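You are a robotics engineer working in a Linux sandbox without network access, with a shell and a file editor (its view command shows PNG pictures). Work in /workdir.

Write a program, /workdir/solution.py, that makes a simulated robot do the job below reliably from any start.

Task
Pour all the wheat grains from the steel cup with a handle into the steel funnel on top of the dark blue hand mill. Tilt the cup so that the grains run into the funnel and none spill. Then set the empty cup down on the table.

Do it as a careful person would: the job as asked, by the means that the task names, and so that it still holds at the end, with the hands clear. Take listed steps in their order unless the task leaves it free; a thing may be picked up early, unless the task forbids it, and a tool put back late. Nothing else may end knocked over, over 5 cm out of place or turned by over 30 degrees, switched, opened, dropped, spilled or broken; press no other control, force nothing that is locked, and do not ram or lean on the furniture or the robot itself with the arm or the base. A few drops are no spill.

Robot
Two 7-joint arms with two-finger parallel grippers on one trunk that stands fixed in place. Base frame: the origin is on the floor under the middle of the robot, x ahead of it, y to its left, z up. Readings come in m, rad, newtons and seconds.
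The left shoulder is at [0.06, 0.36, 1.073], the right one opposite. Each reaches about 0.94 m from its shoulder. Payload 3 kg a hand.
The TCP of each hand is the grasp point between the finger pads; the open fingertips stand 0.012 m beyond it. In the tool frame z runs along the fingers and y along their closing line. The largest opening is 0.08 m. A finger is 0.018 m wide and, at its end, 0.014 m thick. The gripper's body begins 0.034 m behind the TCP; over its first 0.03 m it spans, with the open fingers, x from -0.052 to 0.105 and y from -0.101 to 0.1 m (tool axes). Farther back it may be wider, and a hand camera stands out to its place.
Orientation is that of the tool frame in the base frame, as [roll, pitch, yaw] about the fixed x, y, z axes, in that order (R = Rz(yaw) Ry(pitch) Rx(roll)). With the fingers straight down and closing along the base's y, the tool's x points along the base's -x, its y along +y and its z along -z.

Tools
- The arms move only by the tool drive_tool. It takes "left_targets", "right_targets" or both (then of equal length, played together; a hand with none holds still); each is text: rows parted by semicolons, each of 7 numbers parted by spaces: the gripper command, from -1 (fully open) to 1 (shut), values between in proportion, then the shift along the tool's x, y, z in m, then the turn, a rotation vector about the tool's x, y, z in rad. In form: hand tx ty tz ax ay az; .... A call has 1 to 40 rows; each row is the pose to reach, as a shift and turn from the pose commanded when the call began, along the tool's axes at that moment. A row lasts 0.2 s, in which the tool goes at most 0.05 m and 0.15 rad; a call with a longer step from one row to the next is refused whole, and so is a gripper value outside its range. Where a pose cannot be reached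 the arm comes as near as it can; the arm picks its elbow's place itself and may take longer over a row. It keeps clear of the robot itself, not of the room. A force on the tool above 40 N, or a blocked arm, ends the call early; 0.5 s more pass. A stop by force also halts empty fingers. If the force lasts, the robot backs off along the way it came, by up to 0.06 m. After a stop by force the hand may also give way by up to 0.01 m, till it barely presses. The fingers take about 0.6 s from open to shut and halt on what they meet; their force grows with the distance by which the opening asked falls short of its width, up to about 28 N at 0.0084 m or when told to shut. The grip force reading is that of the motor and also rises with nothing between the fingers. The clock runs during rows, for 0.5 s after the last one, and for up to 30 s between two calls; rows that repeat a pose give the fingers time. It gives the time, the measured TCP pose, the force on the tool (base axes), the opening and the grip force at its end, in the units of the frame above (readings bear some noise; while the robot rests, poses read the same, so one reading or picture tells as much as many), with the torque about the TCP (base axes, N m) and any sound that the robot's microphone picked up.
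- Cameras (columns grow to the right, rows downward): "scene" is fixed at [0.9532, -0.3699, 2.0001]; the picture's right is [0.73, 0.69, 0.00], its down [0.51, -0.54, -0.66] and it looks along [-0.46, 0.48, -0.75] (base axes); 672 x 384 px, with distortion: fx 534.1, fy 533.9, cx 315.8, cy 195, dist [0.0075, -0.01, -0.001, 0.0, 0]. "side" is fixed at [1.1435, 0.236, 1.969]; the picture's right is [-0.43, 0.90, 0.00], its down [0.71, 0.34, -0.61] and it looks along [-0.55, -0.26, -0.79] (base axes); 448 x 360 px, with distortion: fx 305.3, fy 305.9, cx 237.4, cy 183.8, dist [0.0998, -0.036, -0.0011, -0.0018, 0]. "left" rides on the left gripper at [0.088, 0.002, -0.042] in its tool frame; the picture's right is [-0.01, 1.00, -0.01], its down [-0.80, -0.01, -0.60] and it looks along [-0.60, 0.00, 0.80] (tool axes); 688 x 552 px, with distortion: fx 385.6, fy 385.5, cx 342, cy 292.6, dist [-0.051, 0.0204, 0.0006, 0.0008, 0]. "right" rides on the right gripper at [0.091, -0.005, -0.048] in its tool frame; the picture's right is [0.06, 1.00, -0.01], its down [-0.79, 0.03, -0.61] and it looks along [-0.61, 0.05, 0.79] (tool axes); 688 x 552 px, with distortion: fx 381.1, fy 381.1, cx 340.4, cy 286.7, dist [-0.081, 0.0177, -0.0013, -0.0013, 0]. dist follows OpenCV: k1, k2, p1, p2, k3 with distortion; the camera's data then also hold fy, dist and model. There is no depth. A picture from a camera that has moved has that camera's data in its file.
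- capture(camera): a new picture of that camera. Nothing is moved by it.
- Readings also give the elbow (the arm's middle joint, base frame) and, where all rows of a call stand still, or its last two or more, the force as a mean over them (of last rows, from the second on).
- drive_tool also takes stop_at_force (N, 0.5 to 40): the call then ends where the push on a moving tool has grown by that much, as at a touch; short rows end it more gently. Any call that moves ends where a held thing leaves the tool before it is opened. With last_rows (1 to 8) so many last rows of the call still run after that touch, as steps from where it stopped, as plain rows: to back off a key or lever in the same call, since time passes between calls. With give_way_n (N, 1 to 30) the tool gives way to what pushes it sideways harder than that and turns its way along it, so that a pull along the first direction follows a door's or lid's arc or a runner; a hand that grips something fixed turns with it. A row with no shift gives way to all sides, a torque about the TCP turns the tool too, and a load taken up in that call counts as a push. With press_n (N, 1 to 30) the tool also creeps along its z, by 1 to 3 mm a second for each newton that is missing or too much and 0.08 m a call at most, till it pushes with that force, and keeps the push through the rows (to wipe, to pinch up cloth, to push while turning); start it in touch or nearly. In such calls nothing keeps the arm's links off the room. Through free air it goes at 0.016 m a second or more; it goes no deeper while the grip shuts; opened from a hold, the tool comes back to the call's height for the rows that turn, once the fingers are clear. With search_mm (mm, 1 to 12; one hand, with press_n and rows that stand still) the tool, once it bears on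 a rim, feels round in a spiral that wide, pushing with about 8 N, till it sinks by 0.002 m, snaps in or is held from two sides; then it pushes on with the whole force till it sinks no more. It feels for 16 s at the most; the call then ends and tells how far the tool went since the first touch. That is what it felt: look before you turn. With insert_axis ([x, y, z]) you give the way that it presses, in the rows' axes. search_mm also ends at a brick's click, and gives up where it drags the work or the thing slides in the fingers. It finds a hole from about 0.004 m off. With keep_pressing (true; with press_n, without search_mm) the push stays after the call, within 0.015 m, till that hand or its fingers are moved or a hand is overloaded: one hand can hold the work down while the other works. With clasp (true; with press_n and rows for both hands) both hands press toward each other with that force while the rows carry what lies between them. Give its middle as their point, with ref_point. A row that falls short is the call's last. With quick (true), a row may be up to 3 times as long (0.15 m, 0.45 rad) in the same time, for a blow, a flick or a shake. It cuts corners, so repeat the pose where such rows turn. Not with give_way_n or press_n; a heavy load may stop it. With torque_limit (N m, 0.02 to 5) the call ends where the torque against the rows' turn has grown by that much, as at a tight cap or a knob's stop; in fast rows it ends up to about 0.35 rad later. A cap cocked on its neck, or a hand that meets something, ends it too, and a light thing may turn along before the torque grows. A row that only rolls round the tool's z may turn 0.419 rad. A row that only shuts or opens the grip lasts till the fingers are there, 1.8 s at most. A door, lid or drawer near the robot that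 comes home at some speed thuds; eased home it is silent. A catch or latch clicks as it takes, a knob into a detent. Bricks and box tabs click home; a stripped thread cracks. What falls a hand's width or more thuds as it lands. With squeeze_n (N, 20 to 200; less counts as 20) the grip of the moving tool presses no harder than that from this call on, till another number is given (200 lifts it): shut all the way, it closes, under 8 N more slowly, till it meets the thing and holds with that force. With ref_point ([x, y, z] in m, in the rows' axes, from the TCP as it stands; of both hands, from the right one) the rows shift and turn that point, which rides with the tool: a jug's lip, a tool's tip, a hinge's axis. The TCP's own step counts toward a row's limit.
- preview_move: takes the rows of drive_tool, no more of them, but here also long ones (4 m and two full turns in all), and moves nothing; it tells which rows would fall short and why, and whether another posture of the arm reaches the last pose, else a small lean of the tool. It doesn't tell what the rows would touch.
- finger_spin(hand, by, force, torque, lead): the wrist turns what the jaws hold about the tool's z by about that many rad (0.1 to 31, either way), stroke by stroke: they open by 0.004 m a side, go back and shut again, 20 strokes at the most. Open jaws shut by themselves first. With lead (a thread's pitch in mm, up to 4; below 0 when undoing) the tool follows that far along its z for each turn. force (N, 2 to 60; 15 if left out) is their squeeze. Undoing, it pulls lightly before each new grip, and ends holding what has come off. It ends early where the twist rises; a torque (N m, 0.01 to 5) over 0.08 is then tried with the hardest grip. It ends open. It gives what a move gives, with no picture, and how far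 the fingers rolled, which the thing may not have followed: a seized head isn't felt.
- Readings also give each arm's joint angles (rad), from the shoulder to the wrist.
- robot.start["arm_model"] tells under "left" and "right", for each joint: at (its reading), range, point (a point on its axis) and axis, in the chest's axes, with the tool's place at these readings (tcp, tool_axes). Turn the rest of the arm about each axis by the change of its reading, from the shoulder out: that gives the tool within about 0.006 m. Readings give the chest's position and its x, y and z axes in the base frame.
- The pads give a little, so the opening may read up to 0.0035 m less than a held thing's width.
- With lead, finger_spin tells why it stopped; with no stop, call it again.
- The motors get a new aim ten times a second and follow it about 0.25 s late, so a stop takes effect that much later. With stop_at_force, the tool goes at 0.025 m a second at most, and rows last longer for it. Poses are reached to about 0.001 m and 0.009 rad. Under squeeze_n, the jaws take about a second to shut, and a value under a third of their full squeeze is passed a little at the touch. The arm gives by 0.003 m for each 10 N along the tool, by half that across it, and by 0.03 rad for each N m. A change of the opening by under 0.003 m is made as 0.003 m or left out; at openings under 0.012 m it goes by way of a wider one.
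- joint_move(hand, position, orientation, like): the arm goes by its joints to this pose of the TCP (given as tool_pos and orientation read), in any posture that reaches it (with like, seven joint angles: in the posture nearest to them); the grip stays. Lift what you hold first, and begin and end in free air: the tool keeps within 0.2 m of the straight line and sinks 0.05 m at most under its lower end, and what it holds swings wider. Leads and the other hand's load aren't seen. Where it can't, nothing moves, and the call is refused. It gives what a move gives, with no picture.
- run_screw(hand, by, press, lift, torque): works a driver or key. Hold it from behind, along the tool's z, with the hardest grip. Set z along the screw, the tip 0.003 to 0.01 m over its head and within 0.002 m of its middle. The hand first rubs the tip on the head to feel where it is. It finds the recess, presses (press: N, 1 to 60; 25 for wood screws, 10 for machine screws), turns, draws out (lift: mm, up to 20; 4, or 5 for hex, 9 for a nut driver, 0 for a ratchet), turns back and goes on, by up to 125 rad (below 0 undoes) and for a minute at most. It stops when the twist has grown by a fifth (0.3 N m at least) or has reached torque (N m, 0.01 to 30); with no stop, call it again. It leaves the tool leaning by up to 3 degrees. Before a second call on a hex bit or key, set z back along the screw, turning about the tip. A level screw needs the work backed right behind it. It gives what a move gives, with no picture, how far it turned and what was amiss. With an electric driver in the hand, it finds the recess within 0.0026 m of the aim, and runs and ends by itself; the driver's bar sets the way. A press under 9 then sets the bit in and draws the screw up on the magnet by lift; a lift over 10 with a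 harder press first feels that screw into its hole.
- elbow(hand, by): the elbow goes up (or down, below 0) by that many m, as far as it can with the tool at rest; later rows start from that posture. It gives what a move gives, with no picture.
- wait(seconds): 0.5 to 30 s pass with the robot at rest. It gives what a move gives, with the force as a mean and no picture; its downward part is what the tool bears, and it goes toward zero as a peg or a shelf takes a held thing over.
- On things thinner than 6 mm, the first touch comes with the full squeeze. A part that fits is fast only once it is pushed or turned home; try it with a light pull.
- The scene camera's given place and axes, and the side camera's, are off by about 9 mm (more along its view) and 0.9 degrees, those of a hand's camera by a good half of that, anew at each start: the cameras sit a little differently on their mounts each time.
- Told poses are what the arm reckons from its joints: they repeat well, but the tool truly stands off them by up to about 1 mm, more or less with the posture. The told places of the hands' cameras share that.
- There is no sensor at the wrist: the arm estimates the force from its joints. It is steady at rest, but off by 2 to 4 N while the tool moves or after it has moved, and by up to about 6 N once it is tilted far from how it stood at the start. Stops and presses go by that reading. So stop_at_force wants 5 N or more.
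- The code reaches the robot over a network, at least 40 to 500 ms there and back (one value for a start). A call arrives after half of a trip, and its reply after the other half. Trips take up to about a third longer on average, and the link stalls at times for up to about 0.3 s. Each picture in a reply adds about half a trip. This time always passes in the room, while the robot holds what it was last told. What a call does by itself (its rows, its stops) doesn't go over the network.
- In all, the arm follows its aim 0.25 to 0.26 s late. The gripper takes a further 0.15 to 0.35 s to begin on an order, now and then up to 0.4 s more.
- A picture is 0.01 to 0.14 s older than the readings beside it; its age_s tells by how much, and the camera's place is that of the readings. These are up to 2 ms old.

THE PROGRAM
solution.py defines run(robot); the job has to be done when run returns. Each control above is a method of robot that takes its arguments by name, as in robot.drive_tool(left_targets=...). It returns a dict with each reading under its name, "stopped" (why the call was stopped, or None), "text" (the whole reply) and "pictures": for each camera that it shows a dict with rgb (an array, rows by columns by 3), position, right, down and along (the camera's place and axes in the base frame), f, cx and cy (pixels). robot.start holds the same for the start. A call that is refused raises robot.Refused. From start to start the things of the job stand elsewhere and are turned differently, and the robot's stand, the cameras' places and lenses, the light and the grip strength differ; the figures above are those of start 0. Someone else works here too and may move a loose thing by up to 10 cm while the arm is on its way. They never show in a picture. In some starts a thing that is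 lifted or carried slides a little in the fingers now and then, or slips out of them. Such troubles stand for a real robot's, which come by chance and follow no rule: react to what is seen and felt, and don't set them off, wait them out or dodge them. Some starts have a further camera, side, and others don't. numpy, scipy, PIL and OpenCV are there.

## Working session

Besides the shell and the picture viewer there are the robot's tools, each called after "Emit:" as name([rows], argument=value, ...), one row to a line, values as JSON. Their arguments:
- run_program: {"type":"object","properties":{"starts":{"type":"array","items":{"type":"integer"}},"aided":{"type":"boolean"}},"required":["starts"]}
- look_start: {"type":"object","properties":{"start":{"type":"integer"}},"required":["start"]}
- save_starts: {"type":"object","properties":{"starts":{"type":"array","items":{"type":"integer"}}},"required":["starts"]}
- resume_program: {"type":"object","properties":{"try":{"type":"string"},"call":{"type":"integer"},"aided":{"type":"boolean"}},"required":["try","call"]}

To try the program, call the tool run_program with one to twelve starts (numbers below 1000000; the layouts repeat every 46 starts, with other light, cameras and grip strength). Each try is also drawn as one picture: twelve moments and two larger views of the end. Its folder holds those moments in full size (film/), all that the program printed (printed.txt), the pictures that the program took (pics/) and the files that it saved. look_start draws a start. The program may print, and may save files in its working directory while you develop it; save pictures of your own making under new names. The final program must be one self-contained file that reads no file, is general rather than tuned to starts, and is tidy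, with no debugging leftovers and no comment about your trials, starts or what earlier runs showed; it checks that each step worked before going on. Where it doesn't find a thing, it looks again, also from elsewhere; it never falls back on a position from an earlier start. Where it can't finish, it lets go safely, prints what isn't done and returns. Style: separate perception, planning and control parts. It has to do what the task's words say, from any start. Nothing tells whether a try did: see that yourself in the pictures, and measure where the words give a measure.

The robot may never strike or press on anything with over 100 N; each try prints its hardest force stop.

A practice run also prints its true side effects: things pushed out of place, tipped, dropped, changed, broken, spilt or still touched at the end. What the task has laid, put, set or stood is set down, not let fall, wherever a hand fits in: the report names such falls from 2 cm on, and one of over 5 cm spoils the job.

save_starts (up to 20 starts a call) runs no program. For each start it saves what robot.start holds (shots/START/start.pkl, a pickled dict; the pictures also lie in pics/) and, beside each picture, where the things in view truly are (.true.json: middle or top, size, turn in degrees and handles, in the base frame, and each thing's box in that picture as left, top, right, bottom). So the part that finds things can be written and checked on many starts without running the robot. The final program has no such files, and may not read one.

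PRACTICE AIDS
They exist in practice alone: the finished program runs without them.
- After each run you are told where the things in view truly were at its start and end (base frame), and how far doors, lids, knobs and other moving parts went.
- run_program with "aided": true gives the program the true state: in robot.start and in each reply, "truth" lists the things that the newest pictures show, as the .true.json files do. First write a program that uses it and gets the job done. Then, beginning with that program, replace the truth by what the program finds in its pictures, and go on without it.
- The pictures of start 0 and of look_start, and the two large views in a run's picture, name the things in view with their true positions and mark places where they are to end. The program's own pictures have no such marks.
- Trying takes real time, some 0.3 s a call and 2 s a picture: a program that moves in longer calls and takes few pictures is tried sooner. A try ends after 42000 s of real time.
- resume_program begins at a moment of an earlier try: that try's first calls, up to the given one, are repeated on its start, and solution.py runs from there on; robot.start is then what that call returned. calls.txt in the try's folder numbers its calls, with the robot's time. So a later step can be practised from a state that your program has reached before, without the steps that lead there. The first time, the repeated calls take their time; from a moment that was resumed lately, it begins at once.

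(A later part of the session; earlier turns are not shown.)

```bash
cd /workdir && grep "" runs/027*/res.txt | sed 's/runs.027_start\([0-9]*\).res.txt:\(.*\)/\2  s\1/' | sort
```

```text
lean 42 f 0.6 ramp 0 tilt0 86 gaps 15.3 4.4 seen False depth 28 rot 0 n 136  s109
lean 42 f 0.6 ramp 0 tilt0 86 gaps 16.0 3.0 seen False depth 28 rot 0 n 62  s123
lean 42 f 0.6 ramp 0 tilt0 86 gaps 17.0 3.0 seen False depth 28 rot 0 n 89  s118
lean 42 f 0.6 ramp 0 tilt0 86 gaps 20.2 5.7 seen True depth 29 rot 5 n 96  s117
lean 42 f 0.6 ramp 0 tilt0 87 gaps 13.6 2.7 seen False depth 28 rot 0 n 78  s109
lean 50 f 0.6 ramp 0 tilt0 85 gaps 20.0 5.6 seen True depth 35 rot 11 n 127  s109
lean 50 f 0.6 ramp 0 tilt0 86 gaps 23.8 22.0 seen False depth 28 rot 0 n 107  s118
lean 50 f 0.6 ramp 0 tilt0 86 gaps 24.6 5.3 seen True depth 32 rot 19 n 102  s117
lean 50 f 0.6 ramp 0 tilt0 86 gaps 25.0 5.5 seen True depth 31 rot 16 n 68  s118
lean 50 f 0.6 ramp 0 tilt0 87 gaps 20.8 5.3 seen False depth 28 rot 0 n 72  s109
lean 50 f 0.6 ramp 0.02 tilt0 84 gaps 4.1 4.1 seen True depth 31 rot 20 n 108  s117
lean 50 f 0.6 ramp 0.02 tilt0 85 gaps 3.2 3.2 seen True depth 28 rot 15 n 92  s116
lean 50 f 0.6 ramp 0.02 tilt0 86 gaps 2.9 2.9 seen True depth 37 rot 14 n 84  s109
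lean 50 f 0.6 ramp 0.02 tilt0 86 gaps 3.0 3.0 seen False depth 28 rot 0 n 101  s118
lean 50 f 0.6 ramp 0.02 tilt0 86 gaps 5.0 5.0 seen True depth 33 rot 18 n 59  s118
lean 50 f 0.6 ramp 0.02 tilt0 87 gaps 23.2 23.2 seen False depth 28 rot 0 n 80  s123
lean 50 f 1 ramp 0 tilt0 85 gaps 20.9 5.3 seen True depth 33 rot 20 n 117  s117
lean 50 f 1 ramp 0 tilt0 86 gaps 18.7 4.2 seen True depth 24 rot 8 n 119  s116
lean 50 f 1 ramp 0 tilt0 86 gaps 24.3 4.5 seen True depth 28 rot 12 n 83  s118
lean 50 f 1 ramp 0 tilt0 87 gaps 17.5 6.0 seen True depth 21 rot 16 n 90  s109
lean 50 f 1 ramp 0 tilt0 87 gaps 25.8 5.6 seen True depth 29 rot 13 n 89  s123
lean 62 f 0.7 ramp 0 tilt0 85 gaps 31.2 5.8 seen True depth 23 rot 21 n 68  s123
lean 62 f 0.7 ramp 0 tilt0 86 gaps 18.3 5.7 seen True depth 30 rot 15 n 104  s116
lean 62 f 0.7 ramp 0 tilt0 86 gaps 23.2 22.5 seen False depth 28 rot 0 n 44  s57
lean 62 f 0.7 ramp 0 tilt0 86 gaps 23.4 2.9 seen True depth 22 rot 15 n 90  s117
lean 62 f 0.7 ramp 0 tilt0 86 gaps 27.5 3.5 seen True depth 27 rot 21 n 77  s118
lean 62 f 0.7 ramp 0 tilt0 87 gaps 22.8 2.6 seen False depth 28 rot 0 n 105  s109
lean 62 f 0.7 ramp 0 tilt0 89 gaps 28.6 23.4 seen False depth 28 rot 0 n 114  s123
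lean 62 f 0.7 ramp 0.02 tilt0 85 gaps 3.7 3.5 seen True depth 16 rot 20 n 95  s118
lean 62 f 0.7 ramp 0.02 tilt0 86 gaps 2.7 2.7 seen True depth 20 rot 2 n 99  s109
lean 62 f 0.7 ramp 0.02 tilt0 86 gaps 2.9 2.8 seen True depth 11 rot 15 n 123  s117
lean 62 f 0.7 ramp 0.02 tilt0 86 gaps 4.8 4.8 seen True depth 17 rot 7 n 74  s123
lean 62 f 0.7 ramp 0.02 tilt0 86 gaps 4.9 4.8 seen False depth 28 rot 0 n 84  s117
lean 62 f 0.7 ramp 0.02 tilt0 87 gaps 2.7 2.7 seen True depth 19 rot 18 n 110  s116
nopick 42  s116
nopick 42  s123
nopick 50  s116
nopick 50  s116
nopick 50  s123
```

```bash
cd /workdir && wc -l src/*.py && cat src/a_head.py src/c_plan.py
```

```text
  127 src/a_head.py
  338 src/b_perception.py
  412 src/c_plan.py
  365 src/d_control.py
 1242 total
"""Pour the wheat from the steel cup into the funnel of the hand mill and set the cup down.

The cup is wider than the jaws open, so it is pinched by its wall, on the side away from
the lip that the grains run over. Where no arm reaches both cup and funnel, one hand first
stands the cup on a bare spot from which it can be poured.

Poses are 4 x 4 matrices in the base frame. The frames of cup and funnel lie in the middle
of their rims, with z along the axis and out of the mouth.
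"""
from copy import copy
from dataclasses import dataclass, replace
from itertools import chain, islice, product

import cv2
import numpy as np
from numpy.linalg import inv, norm
from scipy import ndimage
from scipy.linalg import block_diag
from scipy.optimize import least_squares
from scipy.spatial.transform import Rotation

DEG = np.pi / 180
UP = np.array([0.0, 0.0, 1.0])
HANDS = ("left", "right")

# Shapes of the things, in metres.
CUP_RADIUS = 0.0395
CUP_INNER_RADIUS = 0.0364
CUP_FOOT_RADIUS = 0.033
CUP_HEEL = 0.007  # radius of the rounding between wall and foot
CUP_HEIGHT = 0.085
CUP_TAPER = 5 * DEG
HANDLE_LINE = np.array([[0.046, 0, -0.010], [0.060, 0, -0.011], [0.075, 0, -0.012],
                        [0.081, 0, -0.020], [0.081, 0, -0.034], [0.080, 0, -0.048],
                        [0.074, 0, -0.055], [0.060, 0, -0.058], [0.046, 0, -0.061]])
HANDLE_ROD = 0.006
FUNNEL_RADIUS = 0.075
FUNNEL_NECK = np.array([0.022, -0.092])  # radius, height
MILL_HEIGHT = 0.364
WORKTOP = 0.86  # usual height of a work table: where the search for the mill begins
MILL_PARTS = {  # capsules (end, end, radius) in the funnel's frame, x away from the crank
    "column": ((0.0, 0, -0.10), (0.0, 0, -0.34), 0.032),
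    "barrel": ((-0.04, 0, -0.154), (0.06, 0, -0.154), 0.04),
    "burr": ((0.07, 0, -0.154), (0.08, 0, -0.154), 0.056),
    "chute": ((0.08, 0, -0.205), (0.11, 0, -0.225), 0.025),
    "crank": ((-0.083, 0, -0.154), (-0.083, 0, -0.288), 0.018),
    "crank grip": ((-0.10, 0, -0.288), (-0.165, 0, -0.288), 0.018),
}


class Trouble(Exception):
    """A step did not work out."""


class LooseGrip(Trouble):
    """The cup has to be gripped anew."""


# --------------------------------------------------------------------------------------
# Geometry
# --------------------------------------------------------------------------------------

def frame(axes, origin=(0, 0, 0)):
    pose = np.zeros(np.shape(axes)[:-2] + (4, 4))
    pose[..., :3, :3], pose[..., :3, 3], pose[..., 3, 3] = axes, origin, 1
    return pose


def shift(x, y, z):
    return frame(np.eye(3), (x, y, z))


def turn(axes, angles):
    return frame(Rotation.from_euler(axes, angles).as_matrix())


def yaws(count):
    """Turns spread evenly round the z axis."""
    return turn("z", np.arange(count)[:, None] * 2 * np.pi / count)


def spokes(count):
    return yaws(count)[:, :3, 0]


def place(pose, points):
    """Points given in a pose's frame, in the frame that the pose is given in."""
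    return np.asarray(points) @ np.swapaxes(pose[..., :3, :3], -1, -2) + pose[..., None, :3, 3]


def unit(vectors):
    return vectors / norm(vectors, axis=-1, keepdims=True)


def wrap(angle):
    return (angle + np.pi) % (2 * np.pi) - np.pi


def bearing(vector):
    return np.arctan2(vector[1], vector[0])


def tilt_of(pose):
    return np.arccos(np.clip(pose[2, 2], -1, 1))


def lattice(xs, ys, zs):
    return np.stack(np.meshgrid(xs, ys, zs, indexing="ij"), -1)


def cube(reach, count):
    steps = np.linspace(-reach, reach, count)
    return lattice(steps, steps, steps).reshape(-1, 3)


def apart(a, b):
    """Distance and angle between two poses."""
    return norm(a[:3, 3] - b[:3, 3]), Rotation.from_matrix(a[:3, :3].T @ b[:3, :3]).magnitude()


def between(a, b, count):
    """So many poses on the straight way from a to b, without a."""
    spin = Rotation.from_matrix(a[:3, :3].T @ b[:3, :3]).as_rotvec()
    return [frame(a[:3, :3] @ Rotation.from_rotvec(spin * s).as_matrix(),
                  a[:3, 3] + s * (b[:3, 3] - a[:3, 3])) for s in np.arange(1, count + 1) / count]


# --------------------------------------------------------------------------------------
# Planning
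# --------------------------------------------------------------------------------------

HOVER = 0.19  # the straight approach begins so far behind the grip
STANDOFF = 0.07  # the hand looks at the cup from so far behind the grip
LIFT = 0.11  # the foot of a carried cup clears bowls and the like
BERTH = 0.04  # the hand keeps so far from the mill
POUR_BERTH = 0.016  # and so far while it pours
TILTS = np.array([0, 20, 35, 50, 65, 80, 95, 110, 125]) * DEG
RUNNING_TILT = 65 * DEG  # from here on the grains may run, and the cup is tilted slowly
SWING = 90 * DEG  # the cup turns so far about the vertical as it tilts, which spares the wrist
LIP_ANGLE = 135 * DEG  # round the rim, from the fingers to the lip
FINGERTIP = 0.012  # beyond the TCP
HAND_BALLS = np.array(  # x, y, z, radius in the tool's frame; the fingers come first
    [[0, 0, -0.012, 0.024]]
    + [[0, y, -0.052, 0.018] for y in np.linspace(-0.085, 0.085, 9)]
    + [[0, y, -0.080, 0.033] for y in np.linspace(-0.072, 0.072, 5)]
    + [[0.09, 0, -0.046, 0.024], [0.068, 0, -0.075, 0.015], [0.048, 0, -0.1, 0.015]]
    + [[-0.035, 0, -0.06, 0.025], [0, 0, -0.13, 0.065]]
    + [[0, 0, z, 0.052] for z in (-0.17, -0.21, -0.25)])


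def funnel_distance(points):
    """Distance of points in the funnel's frame from the funnel, taken as solid."""
    out = np.hypot(points[..., 0], points[..., 1]) - FUNNEL_RADIUS
    height = points[..., 2]
    slope = unit(FUNNEL_NECK - [FUNNEL_RADIUS, 0])
    by_the_rim = (out > 0) & (out * slope[0] + height * slope[1] < 0)
    return np.where(by_the_rim, np.hypot(out, height),
                    np.maximum(height, height * slope[0] - out * slope[1]))


def mill_distance(mill, points):
    local = place(inv(mill), points)
    distance = funnel_distance(local)
    for first, second, radius in MILL_PARTS.values():
        line, offset = np.subtract(second, first), local - first
        share = np.clip(offset @ line / (line @ line), 0, 1)
        distance = np.minimum(distance, norm(offset - share[..., None] * line, axis=-1) - radius)
    return distance


def table_height(mill):
    return mill[2, 3] - MILL_HEIGHT


def stands(cup, mill):
    return tilt_of(cup) < 7 * DEG and abs(cup[2, 3] - CUP_HEIGHT - table_height(mill)) < 0.011


@dataclass
class Grip:
    """A pinch on the cup's wall. The cup's frame has its x toward the handle."""
    tool: np.ndarray  # the tool's pose in the frame of the held cup
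    entry: np.ndarray  # the same before the fingers shut
    slant: float  # the wall then takes up so much more of the gap between them
    side: int  # +1 where the fingers point anticlockwise round the rim, else -1

    @classmethod
    def at(cls, angle, side, pitch, lean=0.0):
        """The pinch at this angle from the handle: fingers pitched down, as deep as the palm allows.

        Where the hand leans outward, the cup swings about the outer fingertip and into line
        with the fingers as they shut.
        """
        depth = 0.034 * np.sin(pitch) - 0.019 * np.cos(pitch) - 0.002
        reach = depth + FINGERTIP
        slant, rise = reach * np.sin(lean), reach * (1 - np.cos(lean))
        wall = turn("z", angle) @ shift(CUP_INNER_RADIUS, -0.001 * side, 0) @ turn("y", CUP_TAPER)
        pinch = shift(0, 0, -depth) @ turn("yz", [-np.pi / 2 - pitch, -side * np.pi / 2])
        return cls(wall @ pinch, wall @ turn("y", lean) @ shift(slant / 2, 0, rise) @ pinch, slant, side)

    def depth(self):
        """How far the middle of the pads lies below the rim."""
        return -self.tool[2, 3]

    def load(self):
        """Balls that cover the cup, in the tool's frame."""
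        rim = np.c_[CUP_RADIUS * spokes(10), np.full(10, 0.003)]
        foot = np.c_[CUP_FOOT_RADIUS * spokes(10) - CUP_HEIGHT * UP, np.full(10, 0.002)]
        body = [[0, 0, -0.025, 0.038], [0, 0, -0.05, 0.036]]
        handle = np.insert(HANDLE_LINE[1:-1], 3, HANDLE_ROD + 0.003, axis=1)
        balls = np.vstack([rim, foot, body, handle])
        return np.c_[place(inv(self.tool), balls[:, :3]), balls[:, 3]]

    def pouring(self, tilts):
        """Tool poses in the funnel's frame that pour along its x, and the heights of the lip.

        The lip comes in over the funnel well before the grains reach it, and stays as low
        as cup and hand can go without touching the funnel.
        """
        lip = turn("z", bearing(self.tool[:3, 3]) + self.side * LIP_ANGLE) @ shift(CUP_RADIUS, 0, 0)
        aheads = np.interp(tilts, np.array([0, 35, 50, 65, 80, 125]) * DEG, [0.17, 0.13, 0.07, 0.015, -0.02, -0.014])
        swings = -self.side * np.interp(tilts, [0, 65 * DEG], [SWING, 0])
        poses = np.array([shift(ahead, 0, 0) @ turn("yz", [tilt, swing]) @ inv(lip) @ self.tool
                          for ahead, tilt, swing in zip(aheads, tilts, swings)])
        balls = np.vstack([HAND_BALLS, self.load()])
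        levels = np.arange(0.022, 0.16, 0.003)
        centres = place(poses, balls[:, :3])[:, None] + levels[:, None, None] * UP
        clear = (funnel_distance(centres) - balls[:, 3]).min(-1) > POUR_BERTH
        clear[:, -1] = True
        heights = np.maximum(levels[clear.argmax(1)], 0.02 + CUP_HEIGHT * np.cos(tilts))
        poses[:, 2, 3] += heights
        return poses, heights


def grips(cup):
    """The pinches at which the pads lie flat on the wall, each with a cost.

    A pinch holds best when it is deep and the handle's weight doesn't twist it. A cup that
    lies on its side is taken from above, by the top of its wall.
    """
    if tilt_of(cup) < 50 * DEG:
        angle_costs = {54: 0.15, 90: 0.04, 126: 0.0, 162: 0.0, 198: 0.04, 234: 0.15, 270: 0.5}
        pitch_costs = {48: 0.7, 54: 0.45, 62: 0.25, 71: 0.1, 80: 0.0}
        for angle, side, pitch in product(angle_costs, (1, -1), pitch_costs):
            yield Grip.at(-side * angle * DEG, side, pitch * DEG), angle_costs[angle] + pitch_costs[pitch]
    elif tilt_of(cup) < 100 * DEG:
        for aside, side, lean in product((0, 20, -20), (1, -1), (62,)):
            yield Grip.at(bearing(cup[2]) + aside * DEG, side, 80 * DEG, lean * DEG), abs(aside) / 100


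class Arm:
    """Kinematics of one arm. Its methods work on whole batches of postures."""

    def __init__(self, start, name):
        model = start["arm_model"][name]
        chest = frame(np.transpose(start["chest axes"]), start["chest position"])
        self.name = name
        self.zero = np.array(model["at"])
        self.low, self.high = np.array(model["range"]).T
        self.low[3] = max(self.low[3], 0.5)  # the elbow is straight here
        self.points = place(chest, model["point"])
        self.axes = unit(np.array(model["axis"]) @ chest[:3, :3].T)
        self.cross = np.array([np.cross(np.eye(3), axis) for axis in self.axes])
        self.tool = chest @ frame(np.transpose(model["tool_axes"]), model["tcp"])
        self.shoulder = self.points[0]
        self.misses = []  # points at which this arm failed to take the cup

    def forward(self, joints):
        """Tool poses, and a point on each joint's axis with that axis."""
        pose = np.tile(np.eye(4), (len(joints), 1, 1))
        points, axes = [], []
        for point, axis, cross, angle in zip(self.points, self.axes, self.cross, (joints - self.zero).T):
            points.append(pose[:, :3, :3] @ point + pose[:, :3, 3])
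            axes.append(pose[:, :3, :3] @ axis)
            angle = angle[:, None, None]
            pose[:, :3, :3] @= np.eye(3) + np.sin(angle) * cross + (1 - np.cos(angle)) * (cross @ cross)
            pose[:, :3, 3] = points[-1] - pose[:, :3, :3] @ point
        return pose @ self.tool, np.stack(points, 1), np.stack(axes, 1)

    def solve(self, goals, joints, steps=6):
        """Postures near the given ones that reach the goals, and by how much they miss."""
        middle, half = (self.low + self.high) / 2, (self.high - self.low) / 2
        for left in range(steps, -1, -1):
            tool, points, axes = self.forward(joints)
            spin = Rotation.from_matrix(goals[:, :3, :3] @ tool[:, :3, :3].transpose(0, 2, 1)).as_rotvec()
            error = np.c_[goals[:, :3, 3] - tool[:, :3, 3], 0.25 * spin][..., None]
            if left == 0:
                return joints, norm(error[..., 0], axis=1)
            rates = np.concatenate([np.cross(axes, tool[:, None, :3, 3] - points), 0.25 * axes], 2)
            jacobian = rates.transpose(0, 2, 1)
            off = ((joints - middle) / half)[..., None]
            relax = -(0.04 * off + 0.2 * off ** 7) * (left > 2)
            push = np.linalg.solve(jacobian @ rates + 2e-4 * np.eye(6), error - jacobian @ relax)
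            step = (rates @ push + relax)[..., 0]
            step /= np.maximum(1, np.abs(step).max(1, keepdims=True) / 0.4)
            joints = np.clip(joints + step, self.low, self.high)

    def slack(self, joints):
        return np.minimum(joints - self.low, self.high - joints).min(-1)

    def postures(self, goals):
        """For each goal, the elbow-up posture that stays farthest from the joints' ends."""
        found = [self.solve(goals, np.tile([0, 0.3, 0, 1.8, 0, 1.0, roll], (len(goals), 1)), 25)
                 for roll in (-2.6, -0.8, 1.0)]
        best = np.argmax([self.slack(joints) - 100 * miss for joints, miss in found], 0)
        return np.array([joints for joints, _ in found])[best, np.arange(len(goals))]

    def room(self, joints, mill, loads=None):
        """The least gap between the arm with its load and the mill, the table or a shoulder."""
        tool, points, axes = self.forward(joints)
        elbow, wrist = points[:, 3], points[:, 5]
        links = np.stack([elbow + s * (wrist - elbow) for s in (0, 0.3, 0.55, 0.8, 1)]
                         + [wrist + s * axes[:, 5] for s in (-0.06, 0.06)], 1)
        hand = place(tool, HAND_BALLS[:, :3])
        table, radii = table_height(mill), HAND_BALLS[:, 3]
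        from_shoulder = np.maximum(np.abs(hand) - np.abs(self.shoulder), [-1, -1, 0])
        gaps = [mill_distance(mill, links) - 0.085, links[..., 2] - table - 0.11, mill_distance(mill, hand) - radii,
                (hand[..., 2] - radii - table)[:, 1:], norm(from_shoulder, axis=-1) - radii - 0.13]
        if loads is not None:
            gaps.append(mill_distance(mill, place(tool, loads[..., :3])) - loads[..., 3])
        return np.concatenate(gaps, 1).min(1)

    def follow(self, paths, joints, mill, loads=None, berth=BERTH):
        """Try paths of tool poses: the last postures, and each path's ease, from 0 to 1.

        Ease is 1 far from the joints' ends and with the whole berth kept from obstacles.
        It is below 0 for a path that can't be driven.
        """
        paths = np.asarray(paths)
        joints = np.broadcast_to(joints, (len(paths), 7)).copy()
        ease = np.ones(len(paths))
        for goals in paths.transpose(1, 0, 2, 3):
            live = np.flatnonzero(ease > 0)
            if not len(live):
                break
            joints[live], miss = self.solve(goals[live], joints[live])
            room = self.room(joints[live], mill, None if loads is None else loads[live])
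            now = np.minimum((self.slack(joints[live]) - 0.05) / 0.4, (room / berth - 0.35) / 0.65)
            ease[live] = np.where(miss < 0.003, np.minimum(ease[live], now), -1)
        return joints, ease


def carry(start, end, long_way, bulge, arch, count=10):
    """Tool poses that take the cup from one pose to another, turning it about the vertical.

    The way bows out to its left by bulge. With an arch of -1 it keeps low, with 1 high.
    """
    spin = bearing((end[:3, :3] @ start[:3, :3].T)[:, 0])
    spin -= long_way * np.copysign(2 * np.pi, spin)
    way = end[:3, 3] - start[:3, 3]
    aside = np.cross(UP, way) / max(norm(way[:2]), 1e-6)
    poses = between(start, frame(turn("z", -spin)[:3, :3] @ end[:3, :3], end[:3, 3]), count)
    for pose, share in zip(poses, np.arange(1, count + 1) / count):
        pose[:3, :3] = turn("z", spin * share)[:3, :3] @ pose[:3, :3]
        pose[:3, 3] += (4 * bulge * aside + arch * abs(way[2]) * UP) * share * (1 - share)
    return poses


@dataclass
class Pick:
    """One way to take the cup, and what is then done with it."""
    arm: Arm
    grip: Grip
    cost: float
    ease: float
    ready: np.ndarray  # posture where the approach begins
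    lifted: np.ndarray  # posture after the lift
    way: np.ndarray = None  # tool poses that carry the cup on from there
    funnel: np.ndarray = None  # the funnel's frame turned along the pour, if the cup is poured
    spot: np.ndarray = None  # where the cup is stood, if it is only moved

    def worth(self):
        return self.ease - self.cost


def best_of(options):
    return max((pick for pick in options if pick and pick.ease > 0), key=Pick.worth, default=None)


def pick_path(grasp):
    """Tool poses for approach, grasp and lift."""
    return ([grasp @ shift(0, 0, -back) for back in (HOVER, STANDOFF, 0)]
            + between(grasp, shift(0, 0, LIFT) @ grasp, 2))


def picks(arm, cup, mill):
    """The ways in which this arm can take and lift the cup, best first."""
    options, costs = zip(*grips(cup))
    paths = np.array([pick_path(cup @ grip.entry) for grip in options])
    costs = np.add(costs, sum(0.4 * (norm(paths[:, 2, :3, 3] - miss, axis=1) < 0.03) for miss in arm.misses))
    ready = arm.postures(paths[:, 0])
    lifted, ease = arm.follow(paths, ready, mill)
    found = [Pick(arm, options[i], costs[i], ease[i], ready[i], lifted[i]) for i in np.flatnonzero(ease > 0)]
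    return sorted(found, key=Pick.worth, reverse=True)


def carried_on(options, sequels, mill, berth):
    """One arm's picks, each with the best way to where its sequel of tool poses begins."""
    if not options:
        return []
    arm = options[0].arm
    styles = {(False, 0, -1): 0, (False, 0, 0): 0.03, (False, 0, 1): 0.06,
              (True, 0, 1): 0.15, (False, 0.1, 1): 0.15, (False, -0.1, 1): 0.15}
    lifted = np.array([pick.lifted for pick in options])
    ways = np.array([carry(start, sequel[0], *style)
                     for start, sequel in zip(arm.forward(lifted)[0], sequels) for style in styles])
    loads = np.repeat([pick.grip.load() for pick in options], len(styles), 0)
    joints, ease = arm.follow(ways, np.repeat(lifted, len(styles), 0), mill, loads, berth=0.025)
    best = (ease.reshape(-1, len(styles)) - list(styles.values())).argmax(1) + len(styles) * np.arange(len(options))
    ease = np.minimum(ease[best], arm.follow(sequels, joints[best], mill, berth=berth)[1])
    effort = 0.03 * norm(joints[best] - lifted, axis=1)
    return [replace(pick, way=ways[best[i]], ease=min(pick.ease, ease[i]), cost=pick.cost + effort[i])
            for i, pick in enumerate(options)]


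def pours(options, mill):
    """One arm's picks, each carried on to the few pours that come easiest to its grip."""
    if not options:
        return []
    arm = options[0].arm
    frames = mill @ yaws(30)
    paths = np.array([frames[:, None] @ pick.grip.pouring(TILTS)[0] for pick in options])
    flat = np.concatenate(paths)
    ease = arm.follow(flat, arm.postures(flat[:, 0]), mill, berth=POUR_BERTH)[1].reshape(len(options), -1)
    amid = ease + 0.1 * ndimage.gaussian_filter1d(ease.clip(0), 1.5, mode="wrap")
    chosen = [(i, j, rank) for i in range(len(options))
              for rank, j in enumerate(np.argsort(-amid[i])[:4]) if ease[i, j] > 0]
    return carried_on([replace(options[i], funnel=frames[j], cost=options[i].cost + 0.02 * rank)
                       for i, j, rank in chosen], [paths[i, j] for i, j, _ in chosen], mill, POUR_BERTH)


def moves(options, spots, mill):
    """For each spot that can be reached, the best of one arm's picks that stands the cup there."""
    pairs = [replace(pick, spot=spot) for spot in spots for pick in options]
    pairs = carried_on(pairs, [pick_path(pick.spot @ pick.grip.tool)[::-1] for pick in pairs], mill, BERTH)
    return list(filter(None, (best_of(pick for pick in pairs if pick.spot is spot) for spot in spots)))


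def plan_pour(arm, cup, mill):
    """The best pick that leads straight on to a pour from a low lip, or None."""
    options = []
    for pick in picks(arm, cup, mill):
        drop = pick.grip.pouring(TILTS[-4:-1])[1].max()
        if drop < 0.055:
            options.append(replace(pick, cost=pick.cost + 20 * max(0, drop - 0.044)))
    return best_of(pours(sorted(options, key=Pick.worth, reverse=True)[:30], mill))


def free_spots(arms, cup, mill, table):
    """Lists of poses for the cup, one for each bare spot that the arms are likely to reach."""
    points, margins = table
    reach = np.max([norm(points[:, :2] - arm.shoulder[:2], axis=1) for arm in arms], 0)
    crowding = (0.18 - mill_distance(mill, points + CUP_HEIGHT * UP)).clip(0)
    merit = margins.clip(0, 0.085) - 0.5 * (reach - 0.7).clip(0) - 0.6 * crowding
    beyond_mill = place(inv(mill), points)[:, 1] * (inv(mill) @ cup)[1, 3] < 0
    usable = (margins > CUP_RADIUS + 0.015) & ~beyond_mill
    while usable.any():
        spot = points[usable][merit[usable].argmax()]
        usable &= norm(points - spot, axis=1) > 0.06
        poses = [shift(*spot + CUP_HEIGHT * UP) @ turn("z", yaw) for yaw in np.arange(12) * 150 * DEG]
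        tips = [place(pose, [HANDLE_LINE[:, 0].max(), 0, -CUP_HEIGHT]) for pose in poses]
        yield [pose for pose, tip in zip(poses, tips) if margins[norm(points - tip, axis=1).argmin()] > 0.015]


def plan_relay(arms, pourer, cup, mill, table):
    """The best pick that stands the cup where the pourer easily pours it from, or None."""
    options = max((picks(arm, cup, mill)[:24] for arm in arms), key=lambda found: sum(pick.ease for pick in found))
    found = []
    for spots in islice(free_spots(arms, cup, mill, table), 5):
        for move in sorted(moves(options, spots, mill), key=lambda move: -round(move.worth(), 1)):
            pour = plan_pour(pourer, move.spot, mill)
            if pour:
                found.append(replace(move, cost=move.cost / 2 + 1 - pour.worth()))
                if pour.worth() > 0.85 and move.ease > 0.8 * options[0].ease:
                    return found[-1]
    return best_of(found)


def plan_rescue(arms, cup, mill, table):
    """The best pick that stands a fallen cup on the table again, or None."""
    found = []
    for arm in arms:
        options = picks(arm, cup, mill)[:16]
        for spots in islice(free_spots([arm], cup, mill, table), 3):
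            found += moves(options, spots, mill)
    return best_of(found)


def plan(arms, pourer, cup, mill, table, relay_cost):
    """Pour from where the cup stands, unless moving it first makes things that much easier."""
    if not stands(cup, mill):
        return plan_rescue(arms, cup, mill, table)
    pour = plan_pour(pourer, cup, mill)
    if pour and pour.worth() > 0.9 - relay_cost:
        return pour
    relay = plan_relay(arms, pourer, cup, mill, table)
    return best_of([pour, relay and replace(relay, cost=relay.cost + relay_cost)])


def rest_posture(arm, glance=0.0):
    """High up before the shoulder, out of the other arm's way, with the table in view."""
    outward = np.sign(arm.shoulder[1])
    pose = shift(*arm.shoulder + [0.26, 0.09 * outward, 0.38]) @ turn("yz", [np.pi, (glance - 35 * DEG) * outward])
    return arm.solve(pose[None], arm.zero[None], 30)[0][0]


def viewpoints(arm, joints, mount, target, distance, mill):
    """Postures from which the hand's camera sees a point from above, each from another side."""
    sight = place(mount, [0, 0, distance])[0]
    poses = np.array([shift(*target) @ turn("yz", [-np.pi / 2 - pitch, heading]) @ shift(*-sight)
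                      for pitch in np.array([20, 35, 53, 71, 86]) * DEG for heading in np.arange(0, 360, 20) * DEG])
    postures, ease = arm.follow(poses[:, None], arm.postures(poses), mill, berth=0.08)
    eyes = (poses @ mount)[:, :3, 3]
    sightlines = target + np.linspace(0.3, 1, 8)[:, None] * (eyes - target)[:, None]
    usable = (ease > 0.2) & (mill_distance(mill, sightlines).min(1) > 0.04)
    merit = ease + 2 * unit(eyes - target)[:, 2] - 0.1 * norm(postures - joints, axis=1)
    while usable.any():
        best = np.where(usable, merit, -np.inf).argmax()
        usable &= norm(eyes - eyes[best], axis=1) > 0.06
        yield postures[best]


def routes(arm, start, goal, mill):
    """Ways between two postures that keep clear of mill and table, shortest first."""
    count = 400
    detours = np.linspace(0, 0.7, count)[:, None] * np.random.default_rng(0).normal(size=(count, 7))
    vias = np.clip((start + goal) / 2 + detours, arm.low + 0.1, arm.high - 0.1)
    ways = np.concatenate([np.linspace(start, vias, 10, False, axis=1), np.linspace(vias, goal, 11, axis=1)], 1)
    room = arm.room(ways.reshape(-1, 7), mill).reshape(count, -1)
    height = arm.forward(ways.reshape(-1, 7))[0][:, 2, 3].reshape(count, -1) - table_height(mill)
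    at_ends = min(room[0, 0], room[0, -1])
    clear = ((room.min(1) > min(0.07, 0.8 * at_ends, at_ends) - 0.002)
             & (height.min(1) > min(0.27, height[0, 0], height[0, -1]) - 0.02))
    for i in np.flatnonzero(clear):
        length = np.abs(np.diff(ways[i], axis=0)).sum(0).max()
        stride = 20 if i == 0 and length < 1 else 10 if length < 2 else 5
        yield ways[i, stride::stride]
```

```bash
cd /workdir && cat src/d_control.py
```

```text
# --------------------------------------------------------------------------------------
# Control
# --------------------------------------------------------------------------------------

ROW_TIME = 0.2
MOST_ROWS = 40
WIDEST_GAP = 0.08
APPROACH_GAP = 0.036
ROUNDS = 14
MOST_REPEATS = 3  # of a pour, or of the same setback


class Hand:
    """Moves one arm and its jaws, and keeps their latest readings."""

    def __init__(self, robot, name):
        self.robot, self.name = robot, name
        self.arm = Arm(robot.start, name)
        self.camera = HandCamera(robot.start, name)
        self.note(robot.start)
        self.aim, self.opening = self.pose, self.gap

    def note(self, reading):
        self.pose = tool_pose(reading, self.name)
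        self.joints = np.array(reading[f"{self.name}_joint angles"])
        self.gap = reading[f"{self.name}_finger_gap"]
        self.stopped = reading["stopped"]

    def look(self):
        picture = self.robot.capture(camera=self.name)["pictures"][self.name]
        return self.camera.view(picture, None if self.pinches() else self.gap)

    def pause(self, seconds):
        self.note(self.robot.wait(seconds=seconds))

    def pinches(self):
        return self.opening == 0 and self.gap > 0.001

    def drive(self, poses, speed=0.12, spin=0.5, **guard):
        """Drive straight from pose to pose, and tell whether the last one was reached."""
        steps = [self.aim]
        for pose in poses:
            distance, angle = apart(steps[-1], pose)
            steps += between(steps[-1], pose, int(max(distance / speed, angle / spin) / ROW_TIME) + 1)
        for first in range(1, len(steps), MOST_ROWS):
            self.send(steps[first:first + MOST_ROWS], **guard)
            distance, angle = apart(self.pose, self.aim)
            if self.stopped or distance > 0.008 or angle > 0.06:
                self.aim = self.pose
                return False
        return True

    def send(self, steps, **guard):
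        local = inv(self.aim) @ steps
        rows = np.c_[np.full(len(steps), np.clip(1 - 2 * self.opening / WIDEST_GAP, -1, 1)),
                     local[:, :3, 3], Rotation.from_matrix(local[:, :3, :3]).as_rotvec()]
        text = "; ".join(" ".join(f"{value:.5f}" for value in row) for row in rows)
        self.note(self.robot.drive_tool(**{f"{self.name}_targets": text}, **guard))
        self.aim = self.pose if self.stopped else steps[-1]

    def move(self, poses, **pace):
        if not self.drive(poses, **pace):
            raise Trouble(f"the {self.name} hand did not get through ({self.stopped or 'out of reach'})")

    def set_jaws(self, opening):
        self.opening = opening
        self.send([self.aim] * 3)

    def travel(self, posture, mill):
        """Go through free air to a posture, and tell whether it was reached."""
        if np.abs(posture - self.joints).max() < 0.05:
            return True
        for refusals in range(4):
            route = next(islice(routes(self.arm, self.joints, posture, mill), 10 * refusals, None), None)
            if route is not None and all(self.swing(step) for step in route):
                return True
        return False

    def swing(self, posture):
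        pose = self.arm.forward(posture[None])[0][0]
        axes = Rotation.from_matrix(pose[:3, :3])
        try:
            self.note(self.robot.joint_move(hand=self.name, position=pose[:3, 3].tolist(),
                                            orientation=axes.as_euler("xyz").tolist(), like=posture.tolist()))
        except self.robot.Refused:
            return False
        self.aim = self.pose if self.stopped else frame(axes.as_matrix(), pose[:3, 3])
        return not self.stopped


class Hold:
    """The cup in a hand, from the grip to the release."""

    def __init__(self, hand, pick, cup, mill, regrips):
        self.hand, self.pick, self.home, self.mill, self.regrips = hand, pick, cup, mill, regrips
        self.grip = pick.grip
        self.trail = []  # the way that the cup has come from above its home

    def cup(self):
        return self.hand.pose @ inv(self.grip.tool)

    def options(self):
        return [replace(self.pick, grip=self.grip, lifted=self.hand.joints, ease=1.0)]

    def can_reach(self, poses):
        """Whether the arm gets through these poses and keeps off the mill and the table."""
        path = between(self.hand.aim, poses[0], 4) + list(poses[1:])
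        return self.hand.arm.follow([path], self.hand.joints, self.mill, berth=POUR_BERTH)[1][0] > 0

    def take(self):
        """Close in on the cup, looking on the way, and pinch its wall."""
        hand = self.hand
        for stage in range(2):
            hand.move([pick_path(self.home @ self.grip.entry)[stage]], speed=0.08)
            seen = cup_again(hand.look(), self.home)
            if seen is None:
                raise Trouble("the cup is no longer where it was seen")
            self.home = seen
        hand.move(pick_path(self.home @ self.grip.entry)[1:3], stop_at_force=7)
        hand.set_jaws(0)
        if self.grip.slant:  # the cup needs room to swing
            hand.move([shift(0, 0, 0.03) @ hand.aim] * 3, speed=0.025)
        if not hand.pinches() or hand.gap > 1.5 * HANDLE_ROD:
            raise Trouble("the fingers did not close on the cup's wall")

    def check(self):
        """Make sure that the cup is held, and see how it now sits. Tells whether it was seen."""
        if not self.hand.pinches():
            raise Trouble("the cup has slipped out of the fingers")
        held = cup_in_hand(self.hand.look(), self.hand.pose, inv(self.grip.tool))
        if held is not None:
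            self.grip = replace(self.grip, tool=inv(held))
        return held is not None

    def check_firm(self):
        """Make sure that the cup sits deep in the fingers. Each new grip is judged more mildly."""
        if not self.check() and self.regrips < 2:
            raise LooseGrip("the cup is not seen where the fingers should hold it")
        if self.pick.grip.depth() - self.grip.depth() > 0.006 + 0.002 * self.regrips:
            raise LooseGrip("the cup has slid toward the fingertips")

    def lift(self):
        rise = table_height(self.mill) + CUP_HEIGHT + LIFT - self.cup()[2, 3]
        if rise > 0.02:
            self.hand.move([shift(0, 0, rise) @ self.hand.aim], speed=0.06)

    def carry(self, way):
        self.trail += [self.hand.aim, *way]
        return self.hand.drive(way)

    def pour(self):
        """Bring the cup over the funnel, tilt it stage by stage, and right it again."""
        pour = best_of(pours(self.options(), self.mill))
        if pour is None or not self.carry(pour.way):
            raise Trouble("the cup could not be brought over the funnel")
        try:
            for stage in np.split(TILTS, [3, 5, 7]):
                running = stage[-1] > RUNNING_TILT
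                if running:
                    self.check()
                else:
                    self.check_firm()
                poses = pour.funnel @ self.grip.pouring(stage)[0]
                if not self.can_reach(poses):
                    raise LooseGrip("the cup can't be tilted further as it now sits")
                self.hand.move(poses, speed=0.055, spin=0.12 if running else 0.35)
            self.hand.pause(2)
            self.check()
        finally:
            back = TILTS[TILTS < max(tilt_of(self.cup()) - 5 * DEG, DEG)][::-1]
            self.hand.move(pour.funnel @ self.grip.pouring(back)[0], speed=0.095, spin=0.6)

    def lower(self, spot):
        """Lower the cup upright onto a spot, and tell whether it came to bear on the table."""
        for height, speed in ((0.03, 0.025), (-0.012, 0.012)):
            self.check()
            goal = [shift(0, 0, height) @ spot @ self.grip.tool]
            if not (self.can_reach(goal) and self.hand.drive(goal, speed=speed, stop_at_force=6)):
                break
        self.check()
        return self.cup()[2, 3] < spot[2, 3] + 0.01

    def set_down(self, choices):
        """Stand the cup on one of the first list of spots that will do, else back the way it came."""
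        for spots in choices:
            if self.cup()[2, 3] < self.home[2, 3] + 0.005:
                return
            self.lift()
            self.check()
            move = best_of(moves(self.options(), spots, self.mill))
            if move and self.carry(move.way) and self.lower(move.spot):
                return
        self.lift()
        if self.trail:
            nearest = np.argmin([apart(pose, self.hand.pose)[0] for pose in self.trail])
            self.hand.move(self.trail[nearest::-1])
        if not self.lower(self.home):
            raise Trouble("no place was found to stand the cup")

    def release(self, choices):
        """Set the cup down if it is held, at worst on whatever is below it; then open and back away."""
        hand = self.hand
        try:
            if hand.pinches():
                self.set_down(choices)
        except Trouble as trouble:
            print(f"While setting the cup down: {trouble}.")
            if hand.pinches():
                hand.drive([shift(0, 0, table_height(self.mill) - hand.pose[2, 3]) @ hand.aim], stop_at_force=6)
        hand.set_jaws(APPROACH_GAP)
        if hand.aim[2, 3] < self.home[2, 3] + LIFT:
            hover, standoff = pick_path(hand.aim)[:2]
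            if hand.drive([standoff], speed=0.04) and self.can_reach([hover]):
                hand.drive([hover])


class Job:
    def __init__(self, robot):
        self.robot = robot
        self.hands = [Hand(robot, name) for name in HANDS]
        self.mill = self.pourer = self.table = self.first_views = None
        self.pours = self.relays = self.regrips = 0
        self.spilt = False

    def do(self):
        self.find_mill()
        setbacks = []
        for _ in range(ROUNDS):
            cup, view = self.find_cup()
            if not stands(cup, self.mill):
                self.spilt |= not self.pours and tilt_of(cup) > 45 * DEG
            elif (self.pours or self.spilt) and not holds_grain(view, cup, CUP_INNER_RADIUS):
                return self.check_grain()
            elif self.pours == MOST_REPEATS:
                raise Trouble("some grains stay in the cup")
            try:
                self.handle(cup)
            except LooseGrip as trouble:
                self.regrips += 1
                print(f"Gripping anew, because {trouble}.")
            except Trouble as trouble:
                setbacks.append(str(trouble))
                if setbacks.count(str(trouble)) == MOST_REPEATS:
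                    raise
                print(f"Looking again, because {trouble}.")
        raise Trouble("the cup was not seen standing empty on the table")

    def rest(self, but=None, glance=0.0):
        for hand in self.hands:
            if hand is not but and not hand.travel(rest_posture(hand.arm, glance), self.mill):
                raise Trouble(f"the {hand.name} arm found no free way to its rest")

    def overviews(self):
        """Pictures from the resting hands, turned another way each time, and from the fixed cameras."""
        for glance in np.array([0, 25, -25]) * DEG:
            self.rest(glance=glance)
            fixed = [View(self.robot.capture(camera=name)["pictures"][name])
                     for name in self.robot.start["pictures"] if glance and name not in HANDS]
            yield [hand.look() for hand in self.hands] + fixed

    def nearest(self, point):
        return min(self.hands, key=lambda hand: norm(hand.arm.shoulder - point))

    def close_looks(self, target, distance, count=3):
        """Pictures of a point from above, each from another side."""
        hand = self.nearest(target)
        self.rest(but=hand)
        postures = viewpoints(hand.arm, hand.joints, hand.camera.mount, target, distance, self.mill)
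        return islice((hand.look() for posture in islice(postures, 8) if hand.travel(posture, self.mill)), count)

    def find_mill(self):
        pictures = self.robot.start["pictures"]
        first = ([hand.camera.view(pictures[hand.name], hand.gap) for hand in self.hands]
                 + [View(picture) for name, picture in pictures.items() if name not in HANDS])
        for views in chain([first], self.overviews()):
            guess = locate_mill(views)
            if guess is None:
                continue
            self.mill = mill_pose(views[:2], guess)
            self.pourer = self.nearest(guess)
            for view in self.close_looks(guess, 0.28):
                top = FUNNEL_RIM.find(view, guess, 0.08)
                if top is not None:
                    self.mill = mill_pose(views[:2], top)
                    return
        raise Trouble("the mill's funnel was not found")

    def find_cup(self):
        """The cup's pose, and a close picture of it."""
        for views in self.overviews():
            self.first_views = self.first_views or views
            self.table = bare_table(views[1 - self.hands.index(self.pourer)], self.mill)
            guesses = locate_cups(views, table_height(self.mill))
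            others = locate_newcomers(self.first_views, views, table_height(self.mill)) + guesses[:1]
            for found in chain(map(self.find_standing, guesses), map(self.find_fallen, others)):
                if found:
                    return found
        raise Trouble("the cup was not found on the table")

    def find_standing(self, guess):
        """Once the cup is poured, its rim has to look level from two sides."""
        found = []
        for view in self.close_looks(guess, 0.25):
            middle = CUP_RIM.find(view, guess, 0.12)
            cup = None if middle is None else cup_pose([view], shift(*middle))
            if cup is not None:
                found.append((cup, view))
            if len(found) == (2 if self.pours else 1):
                return found[0]
        return None

    def find_fallen(self, guess):
        views = list(self.close_looks(guess, 0.28, 5))
        cup = fallen_cup(views, guess) if views else None
        return None if cup is None else (cup, views[0])

    def handle(self, cup):
        """Take the cup once: to pour it, or to stand it where it can be poured from."""
        arms = [hand.arm for hand in self.hands]
        pick = plan(arms, self.pourer.arm, cup, self.mill, self.table, 0.2 + 0.4 * self.relays)
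        if pick is None:
            raise Trouble("neither hand can get at the cup")
        hand = self.hands[arms.index(pick.arm)]
        self.rest(but=hand)
        hand.set_jaws(APPROACH_GAP + pick.grip.slant)
        hand.arm.misses.append((cup @ pick.grip.entry)[:3, 3])  # a miss, until the cup is in the fingers
        if not hand.travel(pick.ready, self.mill):
            raise Trouble(f"the {hand.name} arm found no free way to the cup")
        hold, wanted = Hold(hand, pick, cup, self.mill, self.regrips), []
        try:
            hold.take()
            hand.arm.misses.pop()
            hold.check_firm()
            hold.lift()
            hold.check_firm()
            if pick.spot is None:
                hold.pour()
                self.pours += 1
            else:
                wanted.append([pick.spot])
                self.relays += 1
        finally:
            if stands(cup, self.mill):
                wanted.append([hold.home])
            hold.release(chain(wanted, islice(free_spots([hand.arm], cup, self.mill, self.table), 3)))

    def check_grain(self):
        if self.spilt:
            raise Trouble("the cup fell over with the wheat in it")
        views = self.close_looks(self.mill[:3, 3], 0.28)
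        if not any(holds_grain(view, self.mill, FUNNEL_RADIUS) for view in views):
            raise Trouble("no grain is to be seen in the funnel")


def run(robot):
    job = Job(robot)
    try:
        job.do()
        print("The wheat is in the funnel and the empty cup stands on the table.")
    except (Trouble, robot.Refused) as trouble:
        print(f"Not done: {trouble}. The cup has {'' if job.pours else 'not '}been poured.")
    try:
        job.rest()
    except Trouble as trouble:
        print(f"The hands are not back at rest: {trouble}.")
```

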